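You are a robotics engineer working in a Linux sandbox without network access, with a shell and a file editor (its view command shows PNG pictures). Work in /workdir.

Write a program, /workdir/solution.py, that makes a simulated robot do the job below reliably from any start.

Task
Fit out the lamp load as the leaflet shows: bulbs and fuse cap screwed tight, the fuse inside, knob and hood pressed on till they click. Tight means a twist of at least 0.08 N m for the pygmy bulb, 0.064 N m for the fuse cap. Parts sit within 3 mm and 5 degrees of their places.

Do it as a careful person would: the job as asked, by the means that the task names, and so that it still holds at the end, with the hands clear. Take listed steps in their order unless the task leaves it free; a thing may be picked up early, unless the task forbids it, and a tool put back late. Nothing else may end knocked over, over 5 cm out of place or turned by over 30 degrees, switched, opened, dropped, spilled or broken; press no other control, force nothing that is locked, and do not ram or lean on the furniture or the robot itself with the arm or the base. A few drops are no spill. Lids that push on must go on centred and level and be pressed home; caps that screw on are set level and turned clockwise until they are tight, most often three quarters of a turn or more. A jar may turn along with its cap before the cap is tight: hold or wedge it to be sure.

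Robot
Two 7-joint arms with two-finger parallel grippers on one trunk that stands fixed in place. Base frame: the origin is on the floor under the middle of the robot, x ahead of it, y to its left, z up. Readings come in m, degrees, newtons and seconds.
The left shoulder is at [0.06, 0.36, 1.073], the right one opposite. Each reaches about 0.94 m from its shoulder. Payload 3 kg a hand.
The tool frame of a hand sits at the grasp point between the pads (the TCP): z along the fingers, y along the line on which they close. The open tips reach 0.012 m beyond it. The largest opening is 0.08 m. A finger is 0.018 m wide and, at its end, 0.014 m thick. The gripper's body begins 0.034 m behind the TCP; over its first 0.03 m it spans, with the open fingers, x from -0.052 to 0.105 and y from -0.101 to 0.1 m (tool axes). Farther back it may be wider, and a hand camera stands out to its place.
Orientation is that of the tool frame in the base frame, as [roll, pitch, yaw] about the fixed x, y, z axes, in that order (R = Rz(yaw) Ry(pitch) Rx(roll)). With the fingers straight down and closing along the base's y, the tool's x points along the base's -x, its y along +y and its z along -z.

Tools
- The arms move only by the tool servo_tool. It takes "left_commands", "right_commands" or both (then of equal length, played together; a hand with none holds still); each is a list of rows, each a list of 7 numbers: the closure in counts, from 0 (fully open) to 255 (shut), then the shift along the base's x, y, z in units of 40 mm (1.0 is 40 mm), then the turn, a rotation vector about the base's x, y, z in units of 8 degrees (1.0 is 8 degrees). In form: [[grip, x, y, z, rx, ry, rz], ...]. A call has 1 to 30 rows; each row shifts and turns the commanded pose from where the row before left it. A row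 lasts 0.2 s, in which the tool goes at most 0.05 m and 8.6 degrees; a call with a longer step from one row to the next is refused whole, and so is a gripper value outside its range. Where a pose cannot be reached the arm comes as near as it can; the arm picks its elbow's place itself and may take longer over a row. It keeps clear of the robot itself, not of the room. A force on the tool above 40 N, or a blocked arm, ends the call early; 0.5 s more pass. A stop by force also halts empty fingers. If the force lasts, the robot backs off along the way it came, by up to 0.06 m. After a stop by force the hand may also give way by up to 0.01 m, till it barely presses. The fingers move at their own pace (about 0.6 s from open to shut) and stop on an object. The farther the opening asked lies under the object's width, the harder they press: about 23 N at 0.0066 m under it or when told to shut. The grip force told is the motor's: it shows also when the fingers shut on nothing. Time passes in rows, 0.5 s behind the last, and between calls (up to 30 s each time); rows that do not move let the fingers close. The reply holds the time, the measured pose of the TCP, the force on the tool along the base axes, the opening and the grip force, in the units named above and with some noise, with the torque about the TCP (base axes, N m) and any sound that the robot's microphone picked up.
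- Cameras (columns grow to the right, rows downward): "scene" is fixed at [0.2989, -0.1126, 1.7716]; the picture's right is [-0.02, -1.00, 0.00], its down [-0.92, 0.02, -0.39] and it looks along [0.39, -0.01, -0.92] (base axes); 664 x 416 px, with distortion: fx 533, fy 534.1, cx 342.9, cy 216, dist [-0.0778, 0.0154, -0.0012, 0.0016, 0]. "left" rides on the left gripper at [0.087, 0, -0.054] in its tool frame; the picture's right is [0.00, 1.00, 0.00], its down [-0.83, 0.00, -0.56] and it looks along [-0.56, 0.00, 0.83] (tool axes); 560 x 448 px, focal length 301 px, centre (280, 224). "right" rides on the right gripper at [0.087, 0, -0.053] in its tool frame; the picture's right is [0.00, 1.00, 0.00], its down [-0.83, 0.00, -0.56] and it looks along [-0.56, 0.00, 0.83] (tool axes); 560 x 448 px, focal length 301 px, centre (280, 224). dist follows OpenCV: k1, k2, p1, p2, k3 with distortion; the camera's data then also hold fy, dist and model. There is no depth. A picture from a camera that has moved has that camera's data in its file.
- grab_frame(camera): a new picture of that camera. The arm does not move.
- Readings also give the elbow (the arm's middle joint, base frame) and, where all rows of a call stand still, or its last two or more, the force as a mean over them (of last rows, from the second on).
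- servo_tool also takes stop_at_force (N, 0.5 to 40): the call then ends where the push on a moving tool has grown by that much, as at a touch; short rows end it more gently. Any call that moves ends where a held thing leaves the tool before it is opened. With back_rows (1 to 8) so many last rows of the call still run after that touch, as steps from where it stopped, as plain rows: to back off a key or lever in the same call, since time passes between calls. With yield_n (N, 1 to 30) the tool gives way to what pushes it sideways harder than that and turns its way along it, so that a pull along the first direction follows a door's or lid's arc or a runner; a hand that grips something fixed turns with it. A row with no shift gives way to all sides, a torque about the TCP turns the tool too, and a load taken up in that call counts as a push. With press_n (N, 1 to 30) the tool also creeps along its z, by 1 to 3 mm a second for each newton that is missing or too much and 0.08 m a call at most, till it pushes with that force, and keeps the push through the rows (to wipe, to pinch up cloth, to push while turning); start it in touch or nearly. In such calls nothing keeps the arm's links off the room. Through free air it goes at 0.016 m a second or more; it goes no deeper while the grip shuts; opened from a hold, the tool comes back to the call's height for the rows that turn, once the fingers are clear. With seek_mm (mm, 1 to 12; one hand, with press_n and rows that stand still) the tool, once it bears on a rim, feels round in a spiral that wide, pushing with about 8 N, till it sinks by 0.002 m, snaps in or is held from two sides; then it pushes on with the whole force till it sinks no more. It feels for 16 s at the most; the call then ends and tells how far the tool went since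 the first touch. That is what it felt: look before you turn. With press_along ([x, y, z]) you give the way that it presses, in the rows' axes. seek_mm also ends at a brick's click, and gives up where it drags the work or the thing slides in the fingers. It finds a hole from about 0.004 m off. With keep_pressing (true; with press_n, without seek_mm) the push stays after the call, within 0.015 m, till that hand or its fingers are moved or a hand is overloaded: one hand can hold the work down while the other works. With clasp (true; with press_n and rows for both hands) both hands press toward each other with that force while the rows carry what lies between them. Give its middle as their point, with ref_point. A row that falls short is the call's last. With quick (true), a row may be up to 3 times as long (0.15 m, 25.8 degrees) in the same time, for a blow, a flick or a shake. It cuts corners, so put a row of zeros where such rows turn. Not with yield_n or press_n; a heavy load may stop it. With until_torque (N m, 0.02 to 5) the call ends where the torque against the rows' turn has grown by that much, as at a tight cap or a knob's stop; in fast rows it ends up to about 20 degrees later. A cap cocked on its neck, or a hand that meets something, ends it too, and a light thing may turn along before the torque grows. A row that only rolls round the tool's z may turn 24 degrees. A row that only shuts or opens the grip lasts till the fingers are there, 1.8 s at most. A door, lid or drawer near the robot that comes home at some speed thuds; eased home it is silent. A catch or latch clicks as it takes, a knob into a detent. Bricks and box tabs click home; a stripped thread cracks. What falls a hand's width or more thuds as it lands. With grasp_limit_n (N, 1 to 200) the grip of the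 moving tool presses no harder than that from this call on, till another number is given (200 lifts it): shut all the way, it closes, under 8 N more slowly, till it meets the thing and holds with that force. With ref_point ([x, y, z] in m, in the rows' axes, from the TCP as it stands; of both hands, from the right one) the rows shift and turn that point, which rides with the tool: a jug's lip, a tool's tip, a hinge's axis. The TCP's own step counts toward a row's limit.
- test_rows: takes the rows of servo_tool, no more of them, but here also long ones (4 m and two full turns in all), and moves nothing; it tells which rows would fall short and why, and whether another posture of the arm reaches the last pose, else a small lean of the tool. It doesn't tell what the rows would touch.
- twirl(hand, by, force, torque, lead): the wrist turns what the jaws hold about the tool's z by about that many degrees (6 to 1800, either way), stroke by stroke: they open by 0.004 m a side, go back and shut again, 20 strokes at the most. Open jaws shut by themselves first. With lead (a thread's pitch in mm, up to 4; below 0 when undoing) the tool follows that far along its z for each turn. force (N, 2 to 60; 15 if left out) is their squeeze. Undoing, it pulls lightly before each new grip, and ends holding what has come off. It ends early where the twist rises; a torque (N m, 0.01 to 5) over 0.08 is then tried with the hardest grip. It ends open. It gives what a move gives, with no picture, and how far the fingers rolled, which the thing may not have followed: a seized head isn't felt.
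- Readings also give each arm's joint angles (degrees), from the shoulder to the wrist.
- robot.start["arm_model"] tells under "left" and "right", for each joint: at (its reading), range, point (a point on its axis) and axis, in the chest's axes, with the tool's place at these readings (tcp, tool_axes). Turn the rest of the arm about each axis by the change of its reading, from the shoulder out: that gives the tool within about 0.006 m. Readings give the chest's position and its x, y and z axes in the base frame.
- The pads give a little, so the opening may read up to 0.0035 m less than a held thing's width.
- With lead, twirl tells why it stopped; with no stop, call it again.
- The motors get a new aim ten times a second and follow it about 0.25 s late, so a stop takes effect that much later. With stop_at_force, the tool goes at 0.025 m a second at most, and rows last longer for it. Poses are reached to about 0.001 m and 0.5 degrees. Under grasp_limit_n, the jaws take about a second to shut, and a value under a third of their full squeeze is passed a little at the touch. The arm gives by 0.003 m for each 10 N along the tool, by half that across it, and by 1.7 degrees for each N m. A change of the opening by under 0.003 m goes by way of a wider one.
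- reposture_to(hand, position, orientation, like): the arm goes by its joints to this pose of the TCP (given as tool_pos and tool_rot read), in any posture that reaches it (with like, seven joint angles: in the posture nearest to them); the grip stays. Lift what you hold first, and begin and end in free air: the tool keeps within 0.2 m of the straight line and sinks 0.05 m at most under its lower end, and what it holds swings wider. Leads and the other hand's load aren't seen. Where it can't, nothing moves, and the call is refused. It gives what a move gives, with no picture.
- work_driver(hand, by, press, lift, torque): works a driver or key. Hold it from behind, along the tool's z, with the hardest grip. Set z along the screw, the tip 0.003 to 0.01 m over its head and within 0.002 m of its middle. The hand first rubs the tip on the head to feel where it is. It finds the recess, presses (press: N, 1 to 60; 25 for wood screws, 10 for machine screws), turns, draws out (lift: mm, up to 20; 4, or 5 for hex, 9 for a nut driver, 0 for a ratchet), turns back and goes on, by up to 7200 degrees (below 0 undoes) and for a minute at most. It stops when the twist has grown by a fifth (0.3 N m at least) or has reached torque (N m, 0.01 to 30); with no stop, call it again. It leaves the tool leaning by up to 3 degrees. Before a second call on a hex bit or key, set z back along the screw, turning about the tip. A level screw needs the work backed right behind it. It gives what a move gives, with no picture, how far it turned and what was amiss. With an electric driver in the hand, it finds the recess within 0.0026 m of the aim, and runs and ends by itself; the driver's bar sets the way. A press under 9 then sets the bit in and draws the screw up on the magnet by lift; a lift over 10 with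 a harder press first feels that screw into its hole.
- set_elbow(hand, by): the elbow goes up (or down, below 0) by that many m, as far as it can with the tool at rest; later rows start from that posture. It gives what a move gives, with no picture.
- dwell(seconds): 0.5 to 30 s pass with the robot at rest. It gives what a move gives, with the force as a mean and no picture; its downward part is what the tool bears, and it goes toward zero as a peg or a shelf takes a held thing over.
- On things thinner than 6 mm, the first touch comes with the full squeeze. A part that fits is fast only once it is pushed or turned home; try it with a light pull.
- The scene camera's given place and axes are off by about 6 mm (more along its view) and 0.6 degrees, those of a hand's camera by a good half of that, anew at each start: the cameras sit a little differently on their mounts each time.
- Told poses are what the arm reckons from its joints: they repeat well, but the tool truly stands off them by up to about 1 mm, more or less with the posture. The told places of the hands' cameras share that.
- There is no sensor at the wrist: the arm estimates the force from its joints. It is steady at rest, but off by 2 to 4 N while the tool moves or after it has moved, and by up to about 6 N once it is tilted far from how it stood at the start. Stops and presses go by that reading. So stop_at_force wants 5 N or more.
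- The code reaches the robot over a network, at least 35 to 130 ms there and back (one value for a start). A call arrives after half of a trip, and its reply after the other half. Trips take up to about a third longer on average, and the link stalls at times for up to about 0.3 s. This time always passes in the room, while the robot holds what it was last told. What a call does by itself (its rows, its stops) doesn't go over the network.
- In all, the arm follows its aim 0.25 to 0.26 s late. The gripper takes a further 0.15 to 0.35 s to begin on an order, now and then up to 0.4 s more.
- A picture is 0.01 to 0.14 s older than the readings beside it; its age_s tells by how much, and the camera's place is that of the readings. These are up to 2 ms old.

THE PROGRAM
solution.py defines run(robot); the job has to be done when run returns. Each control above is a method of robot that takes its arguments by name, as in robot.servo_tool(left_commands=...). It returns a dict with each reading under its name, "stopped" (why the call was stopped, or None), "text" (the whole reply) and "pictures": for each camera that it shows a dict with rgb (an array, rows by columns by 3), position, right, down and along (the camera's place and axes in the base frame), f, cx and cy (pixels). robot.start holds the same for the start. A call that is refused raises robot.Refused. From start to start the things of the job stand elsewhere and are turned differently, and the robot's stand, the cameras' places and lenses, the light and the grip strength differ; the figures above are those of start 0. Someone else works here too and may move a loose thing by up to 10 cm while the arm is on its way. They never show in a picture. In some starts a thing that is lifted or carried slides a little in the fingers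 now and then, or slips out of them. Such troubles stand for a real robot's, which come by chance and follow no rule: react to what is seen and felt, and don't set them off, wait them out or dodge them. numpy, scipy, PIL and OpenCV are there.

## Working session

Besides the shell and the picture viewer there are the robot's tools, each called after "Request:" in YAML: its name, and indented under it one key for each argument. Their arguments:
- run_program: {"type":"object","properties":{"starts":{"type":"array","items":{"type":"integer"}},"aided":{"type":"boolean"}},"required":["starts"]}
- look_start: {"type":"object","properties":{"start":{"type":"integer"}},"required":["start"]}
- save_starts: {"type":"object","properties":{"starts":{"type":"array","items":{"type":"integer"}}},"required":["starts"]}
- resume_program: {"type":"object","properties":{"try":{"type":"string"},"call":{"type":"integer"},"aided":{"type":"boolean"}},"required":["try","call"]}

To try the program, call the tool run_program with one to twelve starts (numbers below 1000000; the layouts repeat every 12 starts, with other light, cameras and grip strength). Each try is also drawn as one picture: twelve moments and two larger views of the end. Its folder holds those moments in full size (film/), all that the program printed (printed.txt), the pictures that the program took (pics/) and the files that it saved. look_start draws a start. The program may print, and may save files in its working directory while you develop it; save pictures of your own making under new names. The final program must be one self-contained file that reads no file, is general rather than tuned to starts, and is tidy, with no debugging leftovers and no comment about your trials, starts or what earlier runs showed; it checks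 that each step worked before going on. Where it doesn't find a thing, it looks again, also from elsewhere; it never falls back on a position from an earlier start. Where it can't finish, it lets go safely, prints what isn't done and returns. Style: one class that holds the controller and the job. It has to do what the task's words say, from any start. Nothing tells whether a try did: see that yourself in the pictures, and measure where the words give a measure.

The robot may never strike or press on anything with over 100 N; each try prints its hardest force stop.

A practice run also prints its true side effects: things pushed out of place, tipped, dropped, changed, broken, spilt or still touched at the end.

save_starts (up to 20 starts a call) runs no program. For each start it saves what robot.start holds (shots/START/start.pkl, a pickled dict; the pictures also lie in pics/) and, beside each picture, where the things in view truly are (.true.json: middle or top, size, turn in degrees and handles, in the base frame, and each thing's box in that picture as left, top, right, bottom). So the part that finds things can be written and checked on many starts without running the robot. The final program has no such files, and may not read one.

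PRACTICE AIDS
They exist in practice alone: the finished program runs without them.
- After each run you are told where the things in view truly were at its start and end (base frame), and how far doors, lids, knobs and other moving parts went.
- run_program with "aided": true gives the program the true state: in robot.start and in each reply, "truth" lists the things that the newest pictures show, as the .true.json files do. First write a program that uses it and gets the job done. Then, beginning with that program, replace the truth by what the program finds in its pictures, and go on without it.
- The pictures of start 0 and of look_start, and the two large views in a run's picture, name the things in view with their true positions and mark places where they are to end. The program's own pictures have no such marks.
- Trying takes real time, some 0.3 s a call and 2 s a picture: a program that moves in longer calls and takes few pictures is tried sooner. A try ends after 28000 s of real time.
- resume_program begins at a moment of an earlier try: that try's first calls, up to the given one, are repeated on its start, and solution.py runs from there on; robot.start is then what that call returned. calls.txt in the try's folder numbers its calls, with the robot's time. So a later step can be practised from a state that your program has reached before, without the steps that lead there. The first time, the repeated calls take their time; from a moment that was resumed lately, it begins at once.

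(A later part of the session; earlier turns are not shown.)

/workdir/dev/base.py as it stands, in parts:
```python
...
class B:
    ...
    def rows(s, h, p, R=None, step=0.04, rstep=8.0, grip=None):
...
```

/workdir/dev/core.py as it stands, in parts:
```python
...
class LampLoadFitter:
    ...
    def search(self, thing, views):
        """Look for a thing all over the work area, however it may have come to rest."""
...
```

View /tmp/m_a.png

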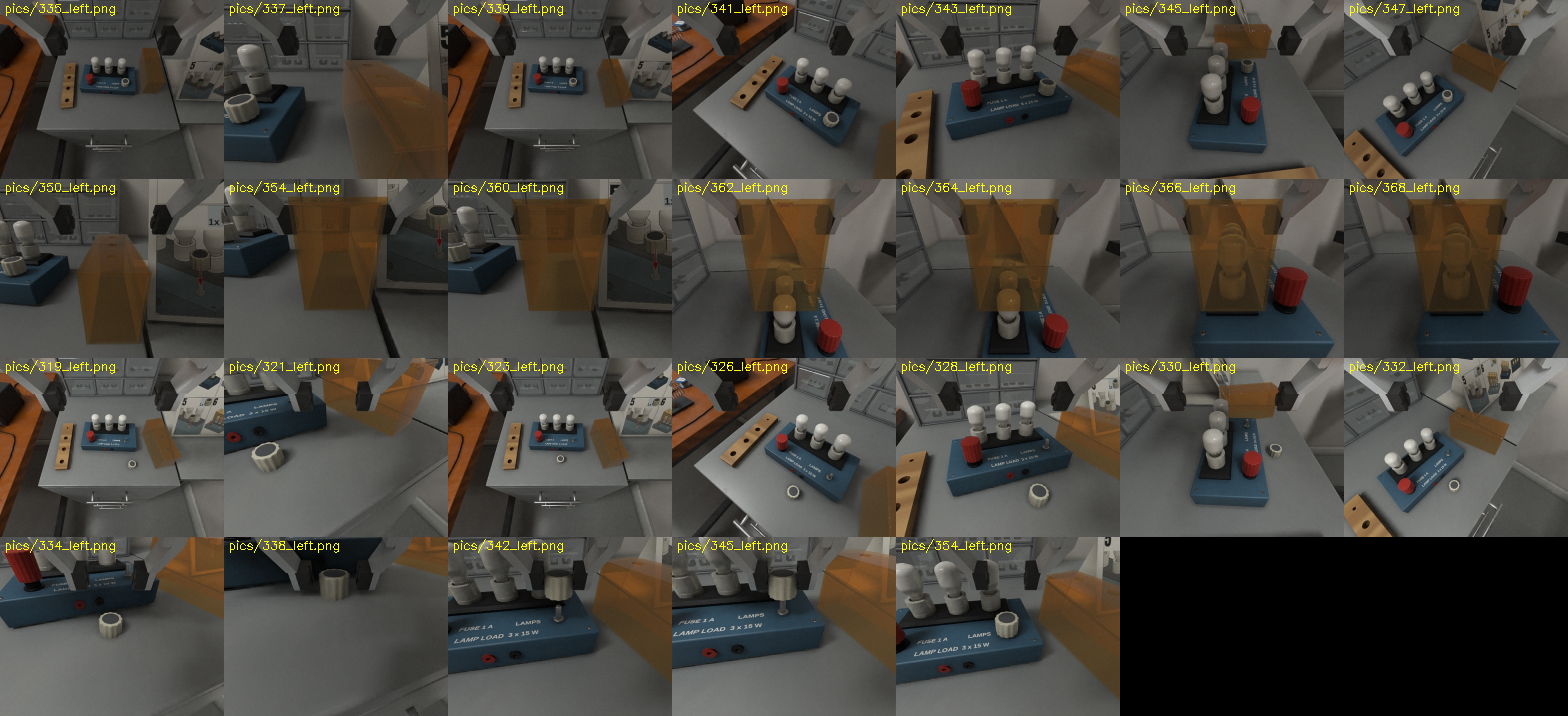

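View /tmp/m_b.png

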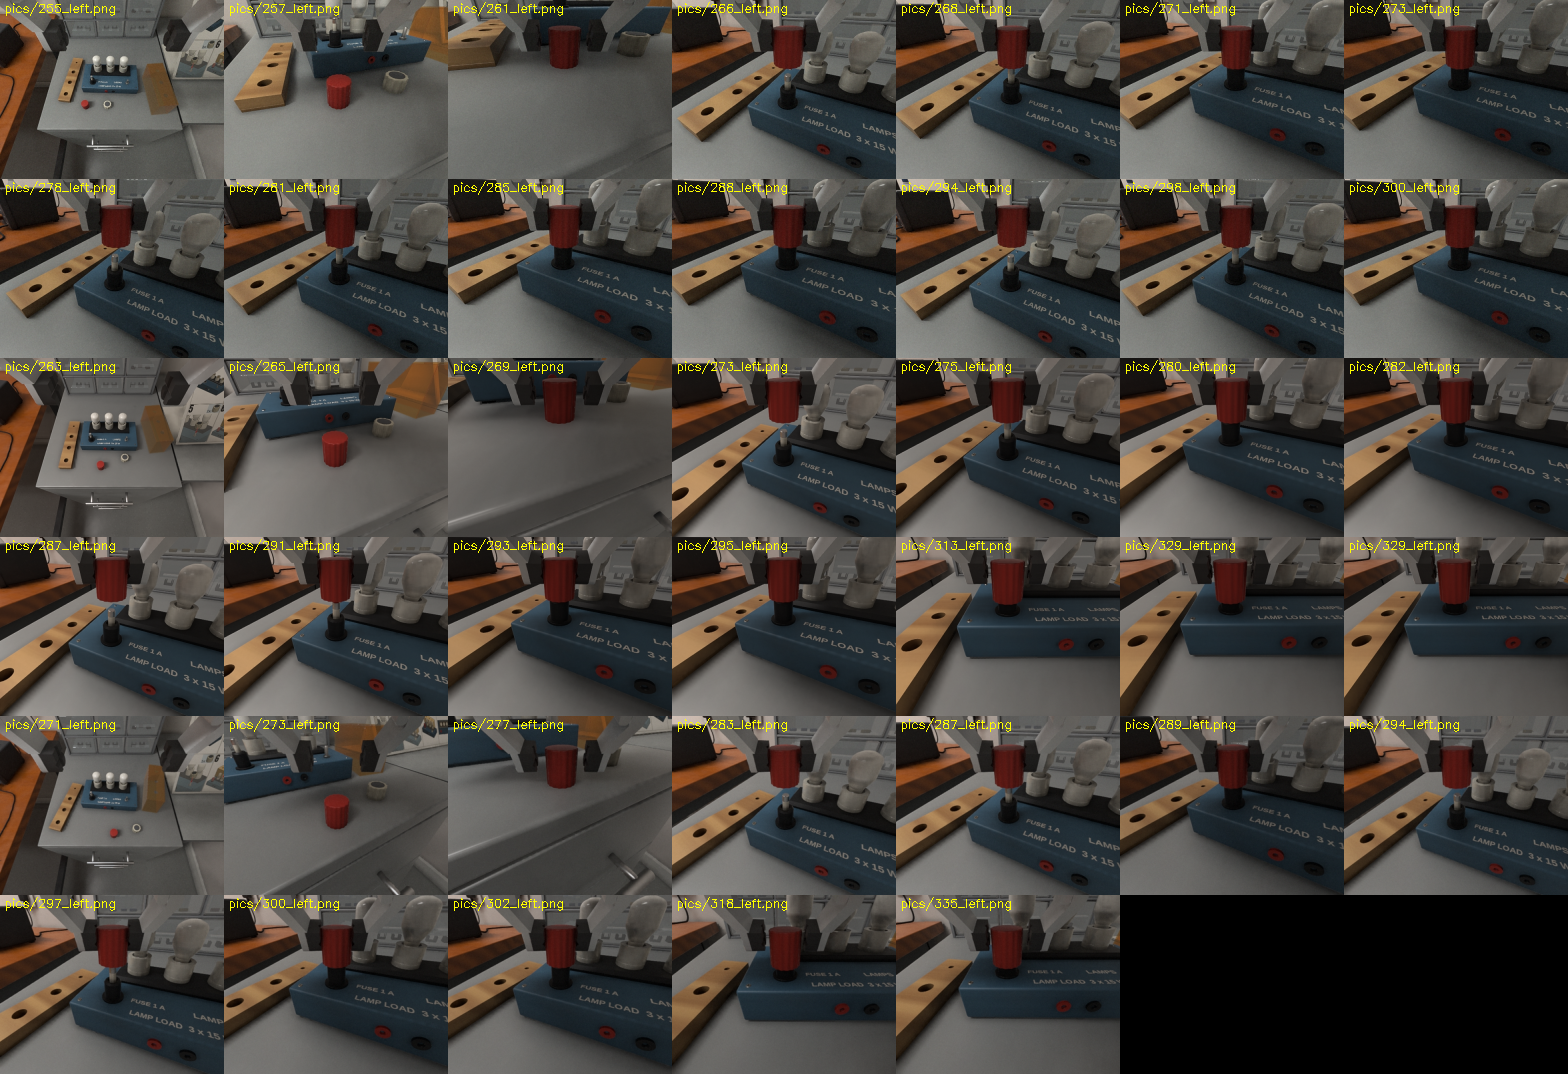

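```bash
cd /workdir/runs; awk '/>> pick fuse cap/{on=1} />> screw fuse cap/{on=0} on' 045_start63/log.txt | cut -c1-230
```

```text
>> pick fuse cap #234 517s wall 906
   #235 523s servo15  (705.1 8.3 808.6) 20/-30 F 0.6 0.0 -0.8 Mz 0.11 E(325 251 1229) w39.1 0.1 off -0.5 0.3 0.0|-0.1 0.1 0.2 
   #236 grab_frame
 track fuse cap -> True 0.97/146 0.97/146 (705.4 7.5 739.5) h-0.2 t0.0  err(0.4 0.5 -0.2) true yaw -110.0 tilt 0 
   #237 525s servo2  (704.5 7.7 795.9) 20/-30 F -0.8 -0.1 -1.7 Mz 0.28 E(328 248 1221) w38.0 0.0 off -0.9 0.3 0.4|-0.1 0.1 0.2 
   #238 527s servo7 {'stop_at_force': 8} (705.5 7.4 763.5) 20/-30 F 1.0 0.6 -0.7 Mz -0.13 E(337 242 1200) w38.0 0.1 off 0.1 -0.0 0.0|-0.1 0.1 0.2 
   #239 527s servo1  (705.4 7.6 763.2) 20/-30 F 0.9 0.3 -0.4 Mz -0.14 E(337 242 1200) w38.0 0.0 off 0.0 0.2 -0.3|-0.1 0.1 0.2 
   #240 grab_frame
 track fuse cap -> True 0.98/160 0.98/159 (705.0 7.6 740.0) h-0.6 t0.0  err(0.0 0.6 0.4) true yaw -110.0 tilt 0 
 track fuse cap -> True 0.97/308 0.97/308 (704.9 7.7 740.0) h-0.9 t0.0  err(-0.1 0.7 0.4) true yaw -110.0 tilt 0 
   #241 528s servo2  (704.9 7.8 764.4) 20/-30 F 1.4 0.6 -0.4 Mz -0.17 E(337 243 1201) w38.0 0.2 off 0.0 0.1 0.3|-0.1 0.0 0.3 
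   #242 530s servo1 {'grasp_limit_n': 20} (704.8 7.8 764.5) 20/-30 F 1.4 0.8 -0.6 Mz -0.21 E(337 243 1201) w23.2 18.4 off -0.1 0.1 0.4|-0.1 0.0 0.3 
>> set_in fuse cap #242 530s wall 920
   #243 534s servo16  (767.3 120.0 847.4) 20/28 F 2.3 0.1 -1.1 Mz -0.05 E(309 222 1232) w23.2 18.6 off -0.8 -0.0 0.3|0.1 0.0 0.1 
   #244 grab_frame
 track_in_hand fuse cap -> True 0.97/133 0.97/133 (767.4 120.5 822.9) h28.0 t0.6 inhand (8.4 0.1 23.2) h0.3 t159.4 err(-0.5 -0.4 0.3) true yaw -52.0 tilt 0 rel(0.6 0.6 -11.6) 
 track case -> True 0.95/466 0.95/466 (795.5 60.9 739.5) h-2.2 t0.0  err(0.5 0.9 1.3) true yaw -92.0 tilt 0 
   #245 535s servo3  (768.6 119.9 839.4) 20/28 F 2.0 0.2 -1.4 Mz 0.09 E(311 219 1227) w23.2 18.5 off 0.1 0.1 0.3|0.0 0.1 0.2 
   #246 grab_frame
 track_in_hand fuse cap -> True 0.99/130 0.98/130 (768.4 119.9 815.0) h28.0 t0.4 inhand (8.6 0.0 23.1) h0.3 t159.2 err(-0.5 -0.1 0.3) true yaw -52.0 tilt 0 rel(0.6 0.1 -11.6) 
 track case -> True 0.94/454 0.94/454 (795.2 60.8 739.4) h-2.2 t0.0  err(0.2 0.8 1.2) true yaw -92.0 tilt 0 
   #247 537s servo6  (768.1 120.1 822.2) 21/28 F 2.7 -0.3 -0.6 Mz 0.03 E(315 216 1218) w23.2 18.9 off -0.2 0.2 -0.2|0.0 -0.3 0.2 
   #248 grab_frame
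 track_in_hand fuse cap -> True 0.98/128 0.99/128 (768.4 120.4 797.7) h28.1 t0.2 inhand (8.6 0.1 23.1) h0.4 t159.0 err(-0.6 0.4 0.0) true yaw -52.0 tilt 1 rel(0.8 -0.3 -11.3) 
 track case -> True 0.91/385 0.91/385 (795.7 61.1 739.3) h-2.2 t0.0  err(0.7 1.1 1.1) true yaw -92.0 tilt 0 
   #249 538s servo2  (768.2 120.1 822.2) 21/28 F 2.5 -0.2 -0.4 Mz 0.01 E(315 216 1218) w23.2 19.3 off -0.5 -0.0 -0.2|0.0 -0.1 0.2 
   #250 539s servo2  (768.6 120.2 822.3) 21/28 F 2.2 -0.1 -0.4 Mz -0.05 E(315 217 1218) w23.2 19.2 off -0.1 0.1 -0.0|0.1 -0.1 0.2 
   #251 grab_frame
 track_in_hand fuse cap -> True 0.98/130 0.98/130 (768.8 120.5 797.8) h28.1 t0.1 inhand (8.7 0.1 23.0) h0.4 t159.0 err(-0.2 -0.5 0.1) true yaw -52.0 tilt 1 rel(0.3 0.6 -11.4) 
 track case -> True 0.92/385 0.92/385 (795.7 61.0 739.3) h-2.2 t0.0  err(0.7 1.0 1.1) true yaw -92.0 tilt 0 
   #252 542s servo6 {'stop_at_force': 7} (768.0 119.5 815.5) 21/28 F -1.5 1.2 -2.4 Mz 0.12 E(316 215 1214) w23.2 18.6 off -0.7 -0.6 1.1|0.3 0.1 0.2 ["stopped in row 6 (left hand): the force on the tool changed by as much as was as
   #253 542s servo1 {'stop_at_force': 7} (768.4 120.0 817.7) 21/28 F -4.7 -0.9 0.0 Mz 0.12 E(317 218 1216) w23.2 18.8 off -0.3 -0.1 3.3|-0.3 0.1 -0.4 
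   #254 544s servo3  (769.7 121.0 837.1) 21/28 F 1.2 -1.4 -1.7 Mz -0.08 E(312 220 1227) w23.2 18.7 off 1.0 0.9 2.7|-0.2 -0.2 -0.3 
>> set_in fuse cap #254 544s wall 949
   #255 546s servo8  (769.6 121.4 849.2) 21/28 F 1.6 0.2 0.5 Mz -0.1 E(309 222 1234) w23.2 19.3 off 0.9 1.3 2.3|-0.2 -0.2 -0.3 
   #256 grab_frame
 track_in_hand fuse cap -> True 0.99/127 0.99/127 (769.3 121.3 825.1) h27.6 t0.8 inhand (8.8 0.1 23.0) h0.4 t158.3 err(-0.6 0.5 0.4) true yaw -52.0 tilt 1 rel(0.8 -0.4 -11.7) 
 track case -> True 0.95/470 0.95/470 (795.2 61.4 739.6) h-2.2 t0.0  err(0.2 0.4 1.4) true yaw -92.0 tilt 0 
   #257 547s servo3  (769.4 121.2 841.9) 22/28 F 0.6 0.7 -0.1 Mz -0.01 E(310 219 1230) w23.2 19.0 off 1.2 0.9 2.7|-0.4 -0.0 -0.3 
   #258 548s servo2  (768.5 120.6 841.1) 22/28 F 1.6 0.7 0.3 Mz 0.01 E(310 219 1230) w23.2 19.2 off 0.3 0.3 1.9|-0.4 -0.0 -0.3 
   #259 549s servo2  (767.9 120.4 839.4) 22/28 F 1.8 0.8 -0.2 Mz -0.01 E(309 216 1228) w23.2 18.8 off -0.3 0.1 0.2|0.3 -0.1 0.2 
   #260 grab_frame
 track_in_hand fuse cap -> True 0.94/130 0.93/130 (768.0 120.6 815.3) h28.0 t0.3 inhand (9.0 0.0 23.0) h0.4 t157.8 err(0.0 -0.4 -0.4) true yaw -51.0 tilt 0 rel(0.2 0.5 -10.9) 
 track case -> True 0.95/453 0.95/453 (795.1 61.4 739.5) h-2.3 t0.0  err(0.1 0.4 1.3) true yaw -92.0 tilt 0 
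   #261 551s servo6  (768.4 120.3 822.9) 22/28 F -0.2 -0.2 -1.6 Mz 0.03 E(313 214 1218) w23.2 18.8 off 0.2 -0.1 0.3|0.1 0.4 0.3 
   #262 grab_frame
 track_in_hand fuse cap -> True 1.00/127 1.00/128 (768.1 120.7 798.5) h28.0 t0.4 inhand (9.1 0.2 22.9) h0.4 t157.7 err(-0.8 -0.3 -0.2) true yaw -51.0 tilt 0 rel(0.9 0.4 -11.2) 
 track case -> True 0.92/385 0.92/385 (795.3 61.6 739.5) h-2.3 t0.1  err(0.3 0.6 1.3) true yaw -92.0 tilt 0 
   #263 552s servo2  (768.4 120.5 822.9) 22/28 F 0.9 0.5 -2.6 Mz -0.14 E(313 213 1219) w23.2 19.3 off 0.0 -0.0 0.4|-0.0 -0.1 0.3 
   #264 grab_frame
 track_in_hand fuse cap -> True 1.00/130 0.99/131 (768.2 120.7 798.4) h28.0 t0.2 inhand (9.2 0.1 22.8) h0.4 t157.6 err(-0.8 -0.3 -0.2) true yaw -51.0 tilt 1 rel(1.0 0.4 -11.1) 
 track case -> True 0.90/389 0.90/389 (795.2 61.4 739.4) h-2.3 t0.1  err(0.2 0.4 1.2) true yaw -92.0 tilt 0 
   #265 554s servo6 {'stop_at_force': 7} (767.8 119.7 818.1) 22/28 F 0.0 -0.6 0.0 Mz 0.03 E(314 213 1216) w23.2 19.0 off -0.5 -0.8 3.6|0.0 0.0 0.2 
   #266 555s servo3  (768.5 120.8 834.9) 22/28 F 1.4 -0.8 -1.1 Mz -0.04 E(310 215 1226) w23.2 18.4 off 0.2 0.3 0.4|0.1 -0.0 0.3 
>> set_in fuse cap #266 555s wall 972
   #267 558s servo8  (768.5 120.4 847.3) 22/28 F 1.8 -0.2 -1.8 Mz -0.03 E(306 217 1232) w23.2 19.3 off 0.2 -0.1 0.3|0.1 -0.0 0.3 
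   #268 grab_frame
 track_in_hand fuse cap -> True 1.00/129 1.00/129 (768.5 120.8 822.7) h28.0 t0.4 inhand (9.3 0.2 22.8) h0.4 t157.1 err(-0.4 -0.2 0.1) true yaw -51.0 tilt 0 rel(0.6 0.2 -11.4) 
 track case -> True 0.92/474 0.92/474 (793.9 63.9 739.5) h-2.3 t0.0  err(0.9 0.9 1.3) true yaw -92.0 tilt 0 
   #269 559s servo4  (767.1 123.5 839.1) 23/28 F 1.5 1.0 0.2 Mz -0.03 E(307 215 1230) w23.2 19.0 off 0.1 0.6 0.0|0.1 -0.0 0.3 
   #270 560s servo2  (767.2 123.5 839.3) 23/28 F 1.0 0.9 0.2 Mz -0.03 E(307 215 1230) w23.2 18.6 off 0.2 0.5 0.1|0.1 -0.0 0.3 
   #271 561s servo2  (767.2 123.6 839.2) 23/28 F 1.5 1.0 -0.4 Mz 0.02 E(307 216 1230) w23.2 18.4 off 0.2 0.6 0.0|0.1 -0.0 -0.2 
   #272 grab_frame
 track_in_hand fuse cap -> True 0.98/131 0.98/131 (767.2 123.6 814.8) h27.5 t0.2 inhand (9.4 0.1 22.8) h0.5 t156.8 err(-0.7 -0.4 0.2) true yaw -52.0 tilt 1 rel(1.0 0.5 -11.5) 
 track case -> True 0.94/451 0.94/451 (794.0 64.0 739.5) h-2.3 t0.0  err(1.0 1.0 1.3) true yaw -92.0 tilt 0 
   #273 563s servo6  (767.0 122.8 822.9) 23/28 F 2.3 1.0 0.1 Mz 0.15 E(311 213 1221) w23.2 19.1 off -0.0 -0.3 0.3|-0.2 -0.0 -0.1 
   #274 grab_frame
 track_in_hand fuse cap -> True 0.98/130 0.98/131 (767.2 122.8 798.7) h27.6 t0.2 inhand (9.6 0.2 22.7) h0.5 t156.8 err(-0.8 -0.2 0.0) true yaw -52.0 tilt 1 rel(1.0 0.2 -11.3) 
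 track case -> True 0.89/390 0.89/390 (794.3 63.9 739.7) h-2.3 t0.1  err(1.2 0.9 1.5) true yaw -92.0 tilt 0 
   #275 564s servo2  (766.9 122.8 822.8) 23/28 F 2.0 0.8 -0.1 Mz 0.11 E(311 213 1221) w23.2 19.1 off -0.6 -0.3 0.1|-0.1 0.0 -0.2 
   #276 565s servo2  (767.4 122.9 822.9) 23/28 F 2.3 0.5 -0.3 Mz 0.08 E(312 213 1221) w23.2 19.1 off -0.0 -0.1 0.2|-0.1 0.0 -0.1 
   #277 grab_frame
 track_in_hand fuse cap -> True 0.98/132 0.98/131 (767.5 122.8 798.7) h27.6 t0.1 inhand (9.6 0.2 22.7) h0.5 t156.8 err(-0.5 -0.1 0.0) true yaw -52.0 tilt 1 rel(0.6 0.1 -11.3) 
 track case -> True 0.87/391 0.87/391 (794.3 63.9 739.7) h-2.3 t0.1  err(1.2 0.9 1.5) true yaw -92.0 tilt 0 
   #278 567s servo6 {'stop_at_force': 7} (767.1 122.3 818.8) 23/28 F -2.0 0.8 5.3 Mz 0.18 E(313 213 1218) w23.2 18.7 off -0.4 -0.7 4.1|-0.2 0.2 -0.2 
   #279 568s servo3  (767.5 122.9 834.5) 23/28 F 0.9 -1.3 -1.0 Mz -0.12 E(309 215 1228) w23.2 18.9 off -0.0 -0.1 -0.2|-0.1 0.1 -0.2 
>> set_in fuse cap #279 568s wall 998
   #280 570s servo8  (767.5 123.1 847.5) 23/28 F 1.7 -0.1 -2.3 Mz 0.0 E(305 217 1235) w23.2 18.8 off -0.0 0.1 0.3|-0.1 0.1 -0.2 
   #281 grab_frame
 track_in_hand fuse cap -> True 0.98/131 0.98/130 (767.4 123.1 823.2) h27.6 t0.6 inhand (9.7 0.2 22.6) h0.5 t156.4 err(-0.5 0.2 -0.4) true yaw -52.0 tilt 0 rel(0.7 -0.3 -10.8) 
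 track case -> True 0.94/463 0.94/463 (793.9 63.9 739.5) h-2.3 t0.0  err(0.9 0.9 1.3) true yaw -92.0 tilt 0 
   #282 572s servo4  (766.9 123.0 839.0) 24/28 F 1.4 -1.2 -0.7 Mz 0.05 E(306 214 1230) w23.2 18.4 off -0.1 -0.0 -0.1|-0.1 -0.0 -0.1 
   #283 grab_frame
 track_in_hand fuse cap -> True 0.96/130 0.96/130 (766.8 123.0 814.9) h27.5 t0.3 inhand (9.8 0.2 22.6) h0.4 t156.2 err(-0.2 0.1 0.2) true yaw -52.0 tilt 0 rel(0.3 -0.1 -11.5) 
 track case -> True 0.93/452 0.93/452 (793.8 63.9 739.6) h-2.3 t0.0  err(0.8 0.9 1.4) true yaw -92.0 tilt 0 
   #284 574s servo6  (766.9 122.4 822.3) 24/28 F 3.0 -0.2 -1.1 Mz 0.22 E(310 210 1220) w23.2 18.7 off -0.0 -0.6 -0.3|0.0 -0.3 -0.2 
   #285 575s servo2  (766.9 122.5 822.4) 24/28 F 3.3 -0.1 -0.8 Mz 0.21 E(310 210 1221) w23.2 19.3 off -0.1 -0.5 -0.2|-0.0 -0.2 -0.1 
   #286 576s servo2  (766.7 123.5 823.1) 24/28 F 2.0 -0.3 -0.9 Mz 0.06 E(311 212 1221) w23.2 19.3 off -0.3 0.5 0.5|0.1 0.4 -0.1 
   #287 grab_frame
 track_in_hand fuse cap -> True 0.98/131 0.98/131 (766.8 123.9 798.7) h27.6 t0.6 inhand (9.9 0.2 22.6) h0.5 t156.1 err(-0.0 -0.1 0.0) true yaw -52.0 tilt 0 rel(0.1 0.2 -11.3) 
 track case -> True 0.91/386 0.91/386 (794.5 64.2 739.6) h-2.3 t0.1  err(1.5 1.2 1.4) true yaw -92.0 tilt 0 
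   #288 577s servo2  (768.1 123.3 823.3) 24/28 F 1.9 -0.7 -0.9 Mz 0.01 E(311 212 1220) w23.2 18.7 off 0.4 0.0 0.8|-0.2 0.3 -0.2 
   #289 grab_frame
 track_in_hand fuse cap -> True 0.99/132 0.98/131 (768.3 123.4 799.0) h27.6 t0.5 inhand (9.9 0.2 22.5) h0.5 t156.0 err(-0.6 -0.6 0.4) true yaw -52.0 tilt 0 rel(0.7 0.5 -11.6) 
 track case -> True 0.91/390 0.91/390 (794.3 64.0 739.6) h-2.3 t0.0  err(1.3 1.0 1.4) true yaw -92.0 tilt 0 
   #290 578s servo2  (768.1 123.3 823.2) 24/28 F 2.0 -0.4 -1.2 Mz 0.01 E(311 212 1220) w23.2 18.7 off 0.5 0.2 0.6|-0.3 0.3 -0.2 
   #291 579s servo2  (767.5 123.0 822.2) 24/29 F 2.5 -1.5 -1.1 Mz 0.1 E(310 210 1220) w23.2 19.0 off -0.0 -0.1 -0.4|-0.0 -0.1 0.4 
   #292 581s servo6 {'stop_at_force': 7} (766.6 122.3 818.4) 24/29 F -1.8 0.1 5.7 Mz 0.14 E(311 209 1218) w23.2 19.5 off -0.9 -0.8 3.7|-0.1 0.1 0.4 
   #293 582s servo3  (767.3 124.0 834.6) 24/29 F 2.2 -0.3 -1.0 Mz 0.03 E(307 212 1227) w23.2 19.1 off -0.2 0.9 -0.1|-0.0 -0.1 0.4 
>> set_in fuse cap #293 582s wall 1027
   #294 584s servo8  (767.7 123.4 847.0) 24/28 F 2.3 -0.5 -1.7 Mz 0.1 E(304 213 1233) w23.2 19.0 off 0.2 0.3 -0.2|0.3 0.2 0.4 
   #295 grab_frame
 track_in_hand fuse cap -> True 0.98/130 0.98/130 (767.5 123.8 822.5) h28.0 t0.7 inhand (10.0 0.3 22.6) h0.5 t155.6 err(-0.3 -0.3 -0.2) true yaw -51.0 tilt 1 rel(0.4 0.4 -11.1) 
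 track case -> True 0.72/459 0.91/468 (793.3 67.3 739.4) h-2.8 t0.0  err(0.3 1.3 1.2) true yaw -93.0 tilt 0 
   #296 586s servo4  (766.7 126.4 839.4) 25/28 F 2.7 -0.9 -0.2 Mz 0.1 E(305 212 1231) w23.2 18.5 off -0.2 -0.2 0.4|0.3 -0.1 0.3 
   #297 grab_frame
 track_in_hand fuse cap -> True 0.95/129 0.95/129 (766.6 126.9 814.8) h27.5 t0.2 inhand (10.0 0.3 22.6) h0.6 t155.4 err(-0.3 -0.2 0.2) true yaw -52.0 tilt 1 rel(0.6 0.3 -11.5) 
 track case -> True 0.95/442 0.95/442 (793.3 67.1 739.6) h-2.8 t0.0  err(0.3 1.1 1.4) true yaw -93.0 tilt 0 
   #298 588s servo6  (766.7 126.6 822.7) 25/28 F 1.7 -1.2 -0.5 Mz 0.16 E(309 210 1222) w23.2 19.0 off -0.2 0.2 0.1|0.3 0.2 0.3 
   #299 grab_frame
 track_in_hand fuse cap -> True 0.98/129 0.98/129 (766.7 127.0 798.3) h27.5 t0.4 inhand (10.1 0.3 22.5) h0.7 t155.4 err(-0.2 -0.1 -0.3) true yaw -52.0 tilt 1 rel(0.4 0.2 -11.0) 
 track case -> True 0.92/384 0.92/384 (793.7 67.2 739.7) h-2.9 t0.1  err(0.7 1.2 1.5) true yaw -93.0 tilt 0 
   #300 589s servo2  (767.5 127.1 822.7) 25/28 F 1.5 -0.6 -0.4 Mz 0.01 E(310 210 1221) w23.2 19.0 off 0.1 0.5 -0.0|0.4 0.3 0.4 
   #301 590s servo2  (768.0 126.5 822.5) 25/28 F 1.9 0.1 -0.6 Mz -0.03 E(310 211 1222) w23.2 18.8 off 0.5 -0.0 -0.1|-0.0 -0.1 -0.1 
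   #302 591s servo2  (766.8 126.5 822.5) 25/28 F 1.1 0.5 -1.1 Mz -0.01 E(309 211 1223) w23.2 18.8 off -0.6 -0.1 -0.1|-0.0 -0.1 -0.2 
   #303 grab_frame
 track_in_hand fuse cap -> True 0.98/131 0.98/131 (766.7 126.5 798.2) h27.0 t0.1 inhand (10.2 0.4 22.5) h0.7 t155.3 err(-0.3 -0.5 -0.4) true yaw -52.0 tilt 1 rel(0.5 0.5 -10.9) 
 track case -> True 0.91/391 0.91/391 (793.7 66.9 739.5) h-2.9 t0.1  err(0.6 1.0 1.3) true yaw -93.0 tilt 0 
   #304 592s servo2  (766.7 126.6 822.4) 25/28 F 0.6 0.6 -1.2 Mz -0.03 E(309 211 1223) w23.2 19.0 off -0.7 0.2 -0.0|0.1 0.0 -0.2 
   #305 593s servo2  (767.3 125.8 822.3) 25/28 F 0.8 0.4 -1.5 Mz -0.07 E(309 211 1222) w23.2 18.5 off -0.2 -0.6 -0.1|0.1 0.0 -0.2 
   #306 594s servo2  (768.1 126.1 822.5) 25/28 F 0.5 0.2 -1.6 Mz -0.07 E(310 210 1221) w23.2 19.4 off 0.7 -0.3 0.1|0.1 0.0 0.3 
   #307 596s servo6 {'stop_at_force': 7} (767.3 125.9 818.1) 25/28 F -2.6 0.5 3.7 Mz 0.06 E(311 210 1219) w23.2 18.3 off -0.2 -0.5 3.6|0.0 0.1 0.3 
   #308 597s servo3  (767.3 126.2 834.4) 25/28 F 2.5 -0.1 -1.7 Mz 0.05 E(306 212 1229) w23.2 18.9 off -0.2 -0.2 -0.1|0.1 0.0 0.3 
>> set_in fuse cap #308 597s wall 1057
   #309 599s servo8  (767.5 127.0 847.2) 25/28 F 1.5 0.0 -0.6 Mz 0.12 E(303 214 1236) w23.2 18.8 off 0.1 0.6 0.2|0.1 0.0 0.3 
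   #310 grab_frame
 track_in_hand fuse cap -> True 1.00/129 1.00/129 (767.4 126.7 822.9) h27.5 t0.7 inhand (10.3 0.3 22.4) h0.7 t154.5 err(-0.4 -0.2 0.3) true yaw -52.0 tilt 1 rel(0.7 0.1 -11.6) 
 track case -> True 0.94/457 0.94/457 (793.4 67.2 739.6) h-2.8 t0.0  err(0.4 1.2 1.4) true yaw -93.0 tilt 0 
   #311 601s servo3  (767.2 126.7 839.5) 25/28 F 1.5 -0.2 -0.5 Mz 0.14 E(304 211 1231) w23.2 19.0 off 0.2 0.2 0.3|-0.1 0.2 0.3 
   #312 grab_frame
 track_in_hand fuse cap -> True 0.99/130 0.99/130 (767.3 126.9 815.2) h27.5 t0.7 inhand (10.5 0.2 22.3) h0.6 t154.1 err(-0.5 -0.0 -0.5) true yaw -52.0 tilt 0 rel(0.8 -0.0 -10.8) 
 track case -> True 0.93/444 0.93/444 (793.5 67.1 739.5) h-2.9 t0.0  err(0.5 1.1 1.3) true yaw -93.0 tilt 0 
   #313 603s servo6  (767.4 126.5 822.9) 26/28 F 1.0 -0.6 -1.5 Mz 0.12 E(308 207 1221) w23.2 19.3 off 0.2 0.1 0.4|-0.1 0.1 0.3 
   #314 grab_frame
 track_in_hand fuse cap -> True 0.99/131 0.98/131 (767.4 126.6 798.5) h27.4 t0.4 inhand (10.6 0.3 22.3) h0.6 t153.9 err(-0.5 -0.3 -0.2) true yaw -52.0 tilt 0 rel(0.7 0.4 -11.2) 
 track case -> True 0.94/383 0.94/383 (793.6 67.0 739.6) h-2.9 t0.0  err(0.5 1.0 1.4) true yaw -93.0 tilt 0 
   #315 605s servo6 {'stop_at_force': 7} (766.2 125.8 814.7) 26/28 F -1.5 -2.7 -0.1 Mz 0.19 E(309 204 1217) w23.2 18.7 off -1.1 -0.5 -0.0|0.1 0.0 0.3 ["stopped in row 6 (left hand): the force on the tool changed by as much as was 
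   #316 606s servo1 {'stop_at_force': 7} (766.2 125.8 814.7) 26/28 F -6.1 -0.9 1.3 Mz 0.26 E(309 205 1217) w23.2 19.6 off -1.1 -0.5 0.0|-0.0 0.1 -0.3 
   #317 609s servo12  (767.2 126.5 814.6) 26/-68 F -4.9 -0.1 1.8 Mz -0.25 E(366 410 1175) w23.2 19.3 off -0.3 -0.1 0.3|0.1 0.4 -0.2 
   #318 610s servo1  (767.3 126.6 814.7) 26/-68 F 1.5 -1.4 0.0 Mz -0.21 E(366 410 1176) w30.2 0.1 off -0.2 0.0 0.4|0.1 0.3 -0.2 
```

```bash
cd /workdir/dev; for r in 038 039 040 041 042 043 044 045; do python3 ev.py $r 2>/dev/null | grep -E '^0' | grep -E "set_in" | cut -c1-170; done; ls ../runs | cut -c1-3 | uniq -c | tail -22
```

```text
039_start35 END 213s wall 262 [T  {'survey hood': 2, 'pick hood': 2, 'withdraw': 2, 'put_down hood': 3, 'set_in hood': 2} snaps 1
043_start33 END 709s wall 1108 [  {'survey bulb': 5, 'pick bulb': 5, 'survey fuse': 2, 'pick fuse': 2, 'survey fuse cap': 2, 'pick fuse cap': 2, 'survey knob': 4, 'pick k
043_start34 END 750s wall 1144 [  {'survey bulb': 5, 'pick bulb': 5, 'set_in bulb': 21, 'survey fuse': 2, 'withdraw': 2, 'survey fuse cap': 5, 'pick fuse cap': 5, 'set_in
043_start36 END 660s wall 1017 [  {'survey bulb': 5, 'pick bulb': 5, 'survey fuse': 2, 'pick fuse': 2, 'survey fuse cap': 2, 'pick fuse cap': 2, 'survey knob': 3, 'pick k
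043_start38 END 646s wall 975 [T  {'survey bulb': 5, 'pick bulb': 5, 'survey fuse': 2, 'pick fuse': 2, 'survey fuse cap': 2, 'pick fuse cap': 2, 'survey knob': 3, 'pick k
044_start34    #54 130s set_e0 { NOT ALL DONE {'set_in bulb': 4} snaps 0
045_start63 END 771s wall 1321 [  {'set_in fuse cap': 6} snaps 2
045_start66 END 726s wall 1266 [  {'set_in fuse cap': 2} snaps 2
045_start69 END 702s wall 1191 [  {'set_in bulb': 4} snaps 2
      4 025
     12 026
      2 027
      1 028
      4 029
     12 030
      1 031
      4 032
      1 033
      1 034
      1 035
      1 036
      8 037
      1 038
      2 039
      1 040
      1 041
      3 042
      4 043
      1 044
     12 045
     12 046
```

```bash
cd /workdir/dev; cat > bias.py <<'P'
# lateral push of the seat on a part that was lowered in, per part, from debug logs
import sys,re,glob,numpy as np
pat=re.compile(r'#(\d+) \d+s servo(\d+) (\{.*?\})? ?\(([-\d. ]+)\) (-?\d+)/(-?\d+) F (\S+) (\S+) (\S+) Mz.*off (\S+) (\S+) (\S+)\|')
out={}
for run in sorted(sum((glob.glob('/workdir/runs/'+a+'*') for a in sys.argv[1:]),[])):
    try: L=open(run+'/log.txt').read().split('\n>> ')
    except OSError: continue
    for k,blk in enumerate(L):
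        if not blk.startswith('set_in'): continue
        name=blk.split('#')[0][7:].strip(); rows=[]; ec=ep=None
        for l in blk.split('\n'):
            m=pat.search(l)
            if m: rows.append((m.group(3) or '', int(m.group(5)), int(m.group(6)), np.array([float(m.group(i)) for i in (7,8,9)]), np.array([float(m.group(i)) for i in (10,11,12)])))
            e=re.search(r'err\(([-\d. ]+)\)',l)
            if e and l.startswith(' track case'): ec=np.array(e.group(1).split(),float)
            if e and l.startswith(' track_in_hand'): ep=np.array(e.group(1).split(),float)
        idx=[i for i,r in enumerate(rows) if 'stop_at_force' in r[0]]
        if not idx: continue
        a,b=rows[idx[0]-1],rows[idx[-1]]
        out.setdefault(name,[]).append((run.split('/')[-1],b[1],b[2],b[3]-a[3],a[4],b[4],ec,ep))
for name,v in out.items():
    print('==',name,len(v))
    if name=='fuse cap':
        for r in v: print('  %s lean %d yaw %d dF %s off0 %s off1 %s case %s part %s'%tuple([r[0],r[1],r[2]]+[np.round(x,1) if x is not None else None for x in r[3:]]))
    for lab,i in (('dF',3),('off0',4),('off1',5),('case',6),('part',7)):
        x=np.array([r[i] for r in v if r[i] is not None]); print('  ',lab,'mean',x.mean(0).round(2),'sd',x.std(0).round(2))
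P
python3 bias.py 045 037 030
```

```text
== bulb 96
   dF mean [-0.59  0.3   0.92] sd [2.18 1.21 1.34]
   off0 mean [ 0.02  0.02 -0.04] sd [0.26 0.26 0.3 ]
   off1 mean [0.03 0.   0.41] sd [0.35 0.19 0.32]
   case mean [0.29 0.07 1.16] sd [0.39 0.53 0.61]
   part mean [ 0.23  0.1  -0.41] sd [0.48 0.48 0.68]
== fuse 27
   dF mean [ 0.26 -0.25  0.44] sd [1.6  1.28 0.78]
   off0 mean [ 0.11  0.   -0.06] sd [0.3  0.21 0.31]
   off1 mean [ 0.01 -0.11 -0.11] sd [0.28 0.29 0.3 ]
   case mean [0.26 0.1  1.09] sd [0.41 0.51 0.61]
   part mean [ 0.39 -0.02 -0.72] sd [0.62 0.57 0.85]
== fuse cap 34
  030_start39 lean 21 yaw 23 dF [-2.5  0.3 -0.3] off0 [-0.7  0.3  0.2] off1 [-0.3  0.   0.2] case [-0.   0.1  1.1] part [-0.6 -0.4 -0.9]
  030_start41 lean 20 yaw 28 dF [-1.9 -3.3  2.1] off0 [-0.1  0.3 -0.5] off1 [-0.5 -0.3  0.2] case [0.2 0.5 0.9] part [-0.3 -0.8 -0.8]
  030_start46 lean 21 yaw 28 dF [-2.4 -1.2  1.5] off0 [ 0.1 -0.1 -0. ] off1 [-0.4 -0.3  0.1] case [ 0.1 -0.1  1.1] part [-0.9 -1.  -0.2]
  030_start48 lean 21 yaw 28 dF [-3.2  0.8  2. ] off0 [-0.   0.1  0.5] off1 [-0.5 -0.5  0.5] case [0.2 0.2 0.9] part [-0.6 -0.1 -0.9]
  030_start52 lean 19 yaw 26 dF [-2.1 -4.   0.3] off0 [-0.6  0.4  0.7] off1 [-1.  -0.1  0.5] case [ 0.4 -0.2  1.3] part [-0.5  0.  -0.1]
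  030_start54 lean 21 yaw 23 dF [-1.1 -0.6  0.8] off0 [ 0.  -0.1  0.1] off1 [-0.5 -0.7  3.7] case [0.7 0.6 1.1] part [-0.6 -0.2 -0.4]
  030_start54 lean 23 yaw 23 dF [-2.  -0.2  1.7] off0 [0.  0.3 0.7] off1 [-0.5  0.3  0.6] case [0.5 0.6 1. ] part [ 0.1  0.2 -0.7]
  030_start56 lean 21 yaw 24 dF [ 0.2 -0.2  1.7] off0 [ 0.5 -0.3  0.6] off1 [-0.6 -0.1  0.6] case [0.4 0.6 1. ] part [-0.3  0.1 -0.8]
  037_start35 lean 21 yaw 24 dF [-4.4 -0.8  0.4] off0 [-0.3 -0.2  0.7] off1 [-0.6 -0.9  0.5] case [0.1 0.7 1. ] part [-0.6  0.8 -0.5]
  037_start45 lean 20 yaw 23 dF [-4.2 -0.1  1. ] off0 [ 0.1 -0.3 -0.3] off1 [-0.7  0.   0.6] case [ 0.  -0.7  0.6] part [-1.2 -0.8 -1. ]
  037_start49 lean 20 yaw 21 dF [-1.3  1.7  1.3] off0 [0.1 0.2 0.1] off1 [-0.6 -0.2  0.5] case [0.  0.3 0.6] part [-1.2 -0.2 -1.1]
  037_start50 lean 20 yaw 22 dF [-3.6 -1.1  2. ] off0 [ 0.   0.3 -0.1] off1 [-0.6  0.3  0.6] case [1.1 0.9 1.1] part [0.1 0.5 0.1]
  037_start57 lean 21 yaw 26 dF [-0.5  0.6  1.5] off0 [0.2 0.4 0.1] off1 [0.  0.1 1.4] case [0.1 0.3 1. ] part [-0.7 -0.4 -0.1]
  037_start58 lean 21 yaw 24 dF [-1.   0.2  1.1] off0 [-0.2  0.2  0.4] off1 [-0.8 -0.4  0.3] case [0.4 1.2 0.8] part [-0.8  0.3 -0.2]
  037_start59 lean 21 yaw 24 dF [-0.9  3.1  0.3] off0 [-0.2  0.3  0.1] off1 [ 0.  -0.4  0.3] case [-0.   0.6  0.3] part [-0.9  0.3 -0.7]
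  037_start60 lean 21 yaw 23 dF [-1.2 -0.6  1.7] off0 [-0.1  0.5  0.3] off1 [-0.4 -0.2  0.2] case [1.4 1.7 1.3] part [ 0.1  0.7 -0. ]
  045_start61 lean 21 yaw 25 dF [ 1.1 -0.4  0.4] off0 [ 0.2 -0.4 -0.3] off1 [-1.1  0.1  0.4] case [0.5 0.1 1. ] part [-0.9  0.1 -0.7]
  045_start62 lean 20 yaw 26 dF [-5.2 -1.6  3.9] off0 [-0.1 -0.3  0.4] off1 [-0.5 -0.3 -0. ] case [-0.3 -0.4  1.5] part [-0.6 -1.1  0.2]
  045_start63 lean 21 yaw 28 dF [-6.9 -0.8  0.4] off0 [-0.1  0.1 -0. ] off1 [-0.3 -0.1  3.3] case [0.7 1.  1.1] part [-0.2 -0.5  0.1]
  045_start63 lean 22 yaw 28 dF [-0.9 -1.1  2.6] off0 [ 0.  -0.   0.4] off1 [-0.5 -0.8  3.6] case [0.2 0.4 1.2] part [-0.8 -0.3 -0.2]
  045_start63 lean 23 yaw 28 dF [-4.3  0.3  5.6] off0 [-0.  -0.1  0.2] off1 [-0.4 -0.7  4.1] case [1.2 0.9 1.5] part [-0.5 -0.1  0. ]
  045_start63 lean 24 yaw 29 dF [-4.3  1.6  6.8] off0 [-0.  -0.1 -0.4] off1 [-0.9 -0.8  3.7] case [1.3 1.  1.4] part [-0.6 -0.6  0.4]
  045_start63 lean 25 yaw 28 dF [-3.1  0.3  5.3] off0 [ 0.7 -0.3  0.1] off1 [-0.2 -0.5  3.6] case [0.6 1.  1.3] part [-0.3 -0.5 -0.4]
  045_start63 lean 26 yaw 28 dF [-7.1 -0.3  2.8] off0 [0.2 0.1 0.4] off1 [-1.1 -0.5  0. ] case [0.5 1.  1.4] part [-0.5 -0.3 -0.2]
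  045_start64 lean 21 yaw 24 dF [-2.7 -0.3  2.2] off0 [-0.1 -0.6 -0. ] off1 [-0.7 -0.6  0.3] case [ 0.3 -0.   1.6] part [-1.4 -0.7 -0.3]
  045_start65 lean 21 yaw 23 dF [0.5 0.  0.2] off0 [-0.4 -0.2 -0.5] off1 [-1.1  0.   0.7] case [0.4 0.2 0.8] part [-0.3  0.2 -0.1]
  045_start66 lean 21 yaw 27 dF [ 0.3 -0.8  0.6] off0 [0.2 0.4 0.1] off1 [-0.3 -0.1  4.1] case [ 0.4 -0.1  0.8] part [-0.2 -0.6 -0.7]
  045_start66 lean 22 yaw 27 dF [-1.1  0.1  1.3] off0 [0.  0.5 0.1] off1 [-0.4 -0.2  0.6] case [0.3 0.  0.7] part [-0.3 -0.2 -1.3]
  045_start67 lean 21 yaw 22 dF [-2.6 -1.3 -0.2] off0 [-0.4  0.1 -0.4] off1 [-0.5 -0.1  0.3] case [0.8 0.6 0.9] part [-0.8 -0.4 -0.4]
  045_start68 lean 18 yaw 24 dF [-1.  -0.2 -0.1] off0 [-0.2  0.2 -0.1] off1 [-0.9 -0.2  0.2] case [ 0.8 -0.   1. ] part [-0.8 -0.6 -0.2]
  045_start69 lean 21 yaw 28 dF [-2.6 -1.2  2.3] off0 [-0.5  0.   0.1] off1 [-0.7 -0.1  0.7] case [0.9 0.4 0.3] part [-1.2 -0.8 -1.1]
  045_start70 lean 21 yaw 24 dF [-4.5 -0.6  2. ] off0 [-0.5 -0.1  0.3] off1 [-0.9 -0.4  0.6] case [-0.3 -0.1  3.8] part [-1.7 -0.7  2.6]
  045_start71 lean 21 yaw 24 dF [-1.5 -1.4  1.8] off0 [ 0.1 -0.2 -0.3] off1 [-0.9  0.   0.4] case [1.1 0.1 1.1] part [-0.4 -0.6 -0. ]
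  045_start72 lean 21 yaw 24 dF [-2.1  2.4  2.6] off0 [ 0.4 -0.1 -0.1] off1 [-0.6 -0.4  0.1] case [0.8 0.7 1. ] part [-0.7 -0.3 -0.2]
   dF mean [-2.36 -0.31  1.75] sd [1.92 1.34 1.61]
   off0 mean [-0.05  0.04  0.11] sd [0.29 0.28 0.33]
   off1 mean [-0.59 -0.27  1.1 ] sd [0.28 0.3  1.37]
   case mean [0.46 0.41 1.1 ] sd [0.43 0.5  0.56]
   part mean [-0.62 -0.26 -0.32] sd [0.41 0.46 0.66]
== knob 27
   dF mean [0.45 0.27 0.55] sd [0.8  1.16 1.12]
   off0 mean [-0.01 -0.06  0.01] sd [0.23 0.24 0.34]
   off1 mean [ 0.19 -0.09  0.03] sd [0.21 0.22 0.31]
   case mean [-0.13 -0.03  1.24] sd [0.43 0.43 0.67]
   part mean [-0.05  0.14 -0.62] sd [0.59 0.41 0.79]
== hood 27
   dF mean [-0.02 -0.2   0.57] sd [0.97 1.1  1.15]
   off0 mean [-0.05  0.    0.02] sd [0.2  0.24 0.25]
   off1 mean [-0.13 -0.35 -0.09] sd [0.34 0.26 0.49]
   case mean [ 0.35 -0.43  1.24] sd [0.52 0.7  0.53]
   part mean [ 0.06 -1.08 -0.9 ] sd [0.54 0.56 0.82]
```

```bash
cd /workdir/dev; cat off.py; echo ------; cat inhand.py; echo -----; cat ed.py; ls ../runs/045_start63 | head -60
```

```text
"""offline helpers"""
import sys, json, glob, pickle, time
sys.path.insert(0, '/workdir/dev')
import numpy as np, cv2
def picture(f):
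    if f.endswith('.pkl'): return pickle.load(open(f, 'rb'))[0]
    p = json.load(open(f[:-4] + '.json')); p['rgb'] = cv2.imread(f)[:, :, ::-1]; return p
def survey_files(i): return sorted(glob.glob(f'/workdir/runs/010_start{i}/pics/*_left.png'))[1:]
def truth(i): return json.load(open(f'/workdir/runs/010_start{i}/truth.json'))
exec(open('/workdir/dev/src/a_geom.py').read() + open('/workdir/dev/src/b_vision.py').read())
_s = pickle.load(open('/workdir/shots/0/start.pkl', 'rb'))
CAM = inv(frame(_s['left_tool_pos'], Rotation.from_euler('xyz', _s['left_tool_rot'], degrees=True).as_matrix())) @ read_picture(_s['pictures']['left']).camera
def load(f, opening=0.08):
    v = read_picture(picture(f)); v.tool = v.camera @ inv(CAM); v.fingers = v.hand = hand_bodies(v.tool, opening)[:2]; return v
def draw(view, mount, items, sc=2, others=(), rot=True, hand=True):
    im = cv2.resize(np.clip(view.image[:, :, ::-1] * 1.3, 0, 255).astype(np.uint8), None, fx=sc, fy=sc, interpolation=cv2.INTER_CUBIC)
    cam = view.camera @ mount
    for model, pose in items:
        pts, n = trace(view, cam, model, pose, [o for o in list(others) + (view.hand if hand else []) if o[1] is not pose], 3)
        for u, v in (project(view, cam, apply(pose, pts)) + 0.5) * sc - 0.5:
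            cv2.circle(im, (int(u * 16), int(v * 16)), 12, (0, 255, 0), -1, cv2.LINE_AA, 4)
    return im[::-1, ::-1] if rot else im
def fmt(T): return '(%.1f %.1f %.1f) yaw %.2f tilt %.2f' % (*(T[:3, 3] * 1e3), heading(T), tilt(T))
def fm(m): s = step_between(np.eye(4), m); return str((s[:3] * 1e3).round(2)) + str((s[3:] / DEG).round(2))
def state(path):
    import core
    class U(pickle.Unpickler):
        def persistent_load(self, k): return getattr(core, k)
    j = core.LampLoadFitter.__new__(core.LampLoadFitter); j.__dict__.update(U(open('/workdir/runs/' + path, 'rb')).load())
    if 'arm' not in j.__dict__:
        j.arm = core.Record(side='left', eye=j.eye, mount=j.mount, shoulder=j.shoulder)
        j.arms = dict(left=j.arm, right=core.Record(side='right', eye=j.eye, mount=j.mount, shoulder=j.shoulder * (1, -1, 1)))
    return j
def pics(run): return sorted(glob.glob(f'/workdir/runs/{run}/pics/*_left.png'))
def grabs(run): return [int(l.split()[0][1:]) for l in open(f'/workdir/runs/{run}/log.txt') if l.strip().endswith('grab_frame')]
def pic(run, n):
    g = grabs(run); return pics(run)[-len(g):][g.index(n)]
------
import sys,re
for r in sys.argv[1:]:
    out=[]; cur=None
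    for l in open(f'/workdir/runs/{r}/log.txt'):
        if l.startswith('>> set_in'): cur=[l.split()[2][:4]+('c' if 'cap' in l else '')]; out.append(cur)
        m=re.search(r'track_in_hand.*-> (\w+) .*inhand \((\S+) (\S+) (\S+)\).*tilt (\S+) rel\((\S+) (\S+) (\S+)\)',l)
        if m: cur.append('%s/%s'%(m.group(8),m.group(5)))
    print(r,' | '.join(' '.join(c) for c in out))
-----
def sub(path, old, new):
    s = open(path).read(); assert s.count(old) == 1, (path, old[:50], s.count(old)); open(path, 'w').write(s.replace(old, new))
def between(path, start, end, new):
    s = open(path).read(); i = s.index(start); j = s.index(end, i) if end else len(s); open(path, 'w').write(s[:i] + new + s[j:])
A, B, C, D, Z = ('/workdir/dev/src/' + n for n in ('a_geom.py', 'b_vision.py', 'c_job.py', 'd_job.py', 'z_debug.py'))
calls.txt
film
film.png
log.txt
pics
printed.txt
solution.py
state_002.pkl
state_012.pkl
state_014.pkl
state_024.pkl
state_034.pkl
state_068.pkl
state_070.pkl
state_078.pkl
state_093.pkl
state_127.pkl
state_129.pkl
state_137.pkl
state_144.pkl
state_203.pkl
state_205.pkl
state_213.pkl
state_230.pkl
state_232.pkl
state_234.pkl
state_242.pkl
state_254.pkl
state_266.pkl
state_279.pkl
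state_293.pkl
state_308.pkl
state_318.pkl
state_348.pkl
state_350.pkl
state_359.pkl
state_364.pkl
state_369.pkl
state_371.pkl
state_373.pkl
state_382.pkl
state_384.pkl
state_394.pkl
state_399.pkl
state_401.pkl
truth.jsonl
```

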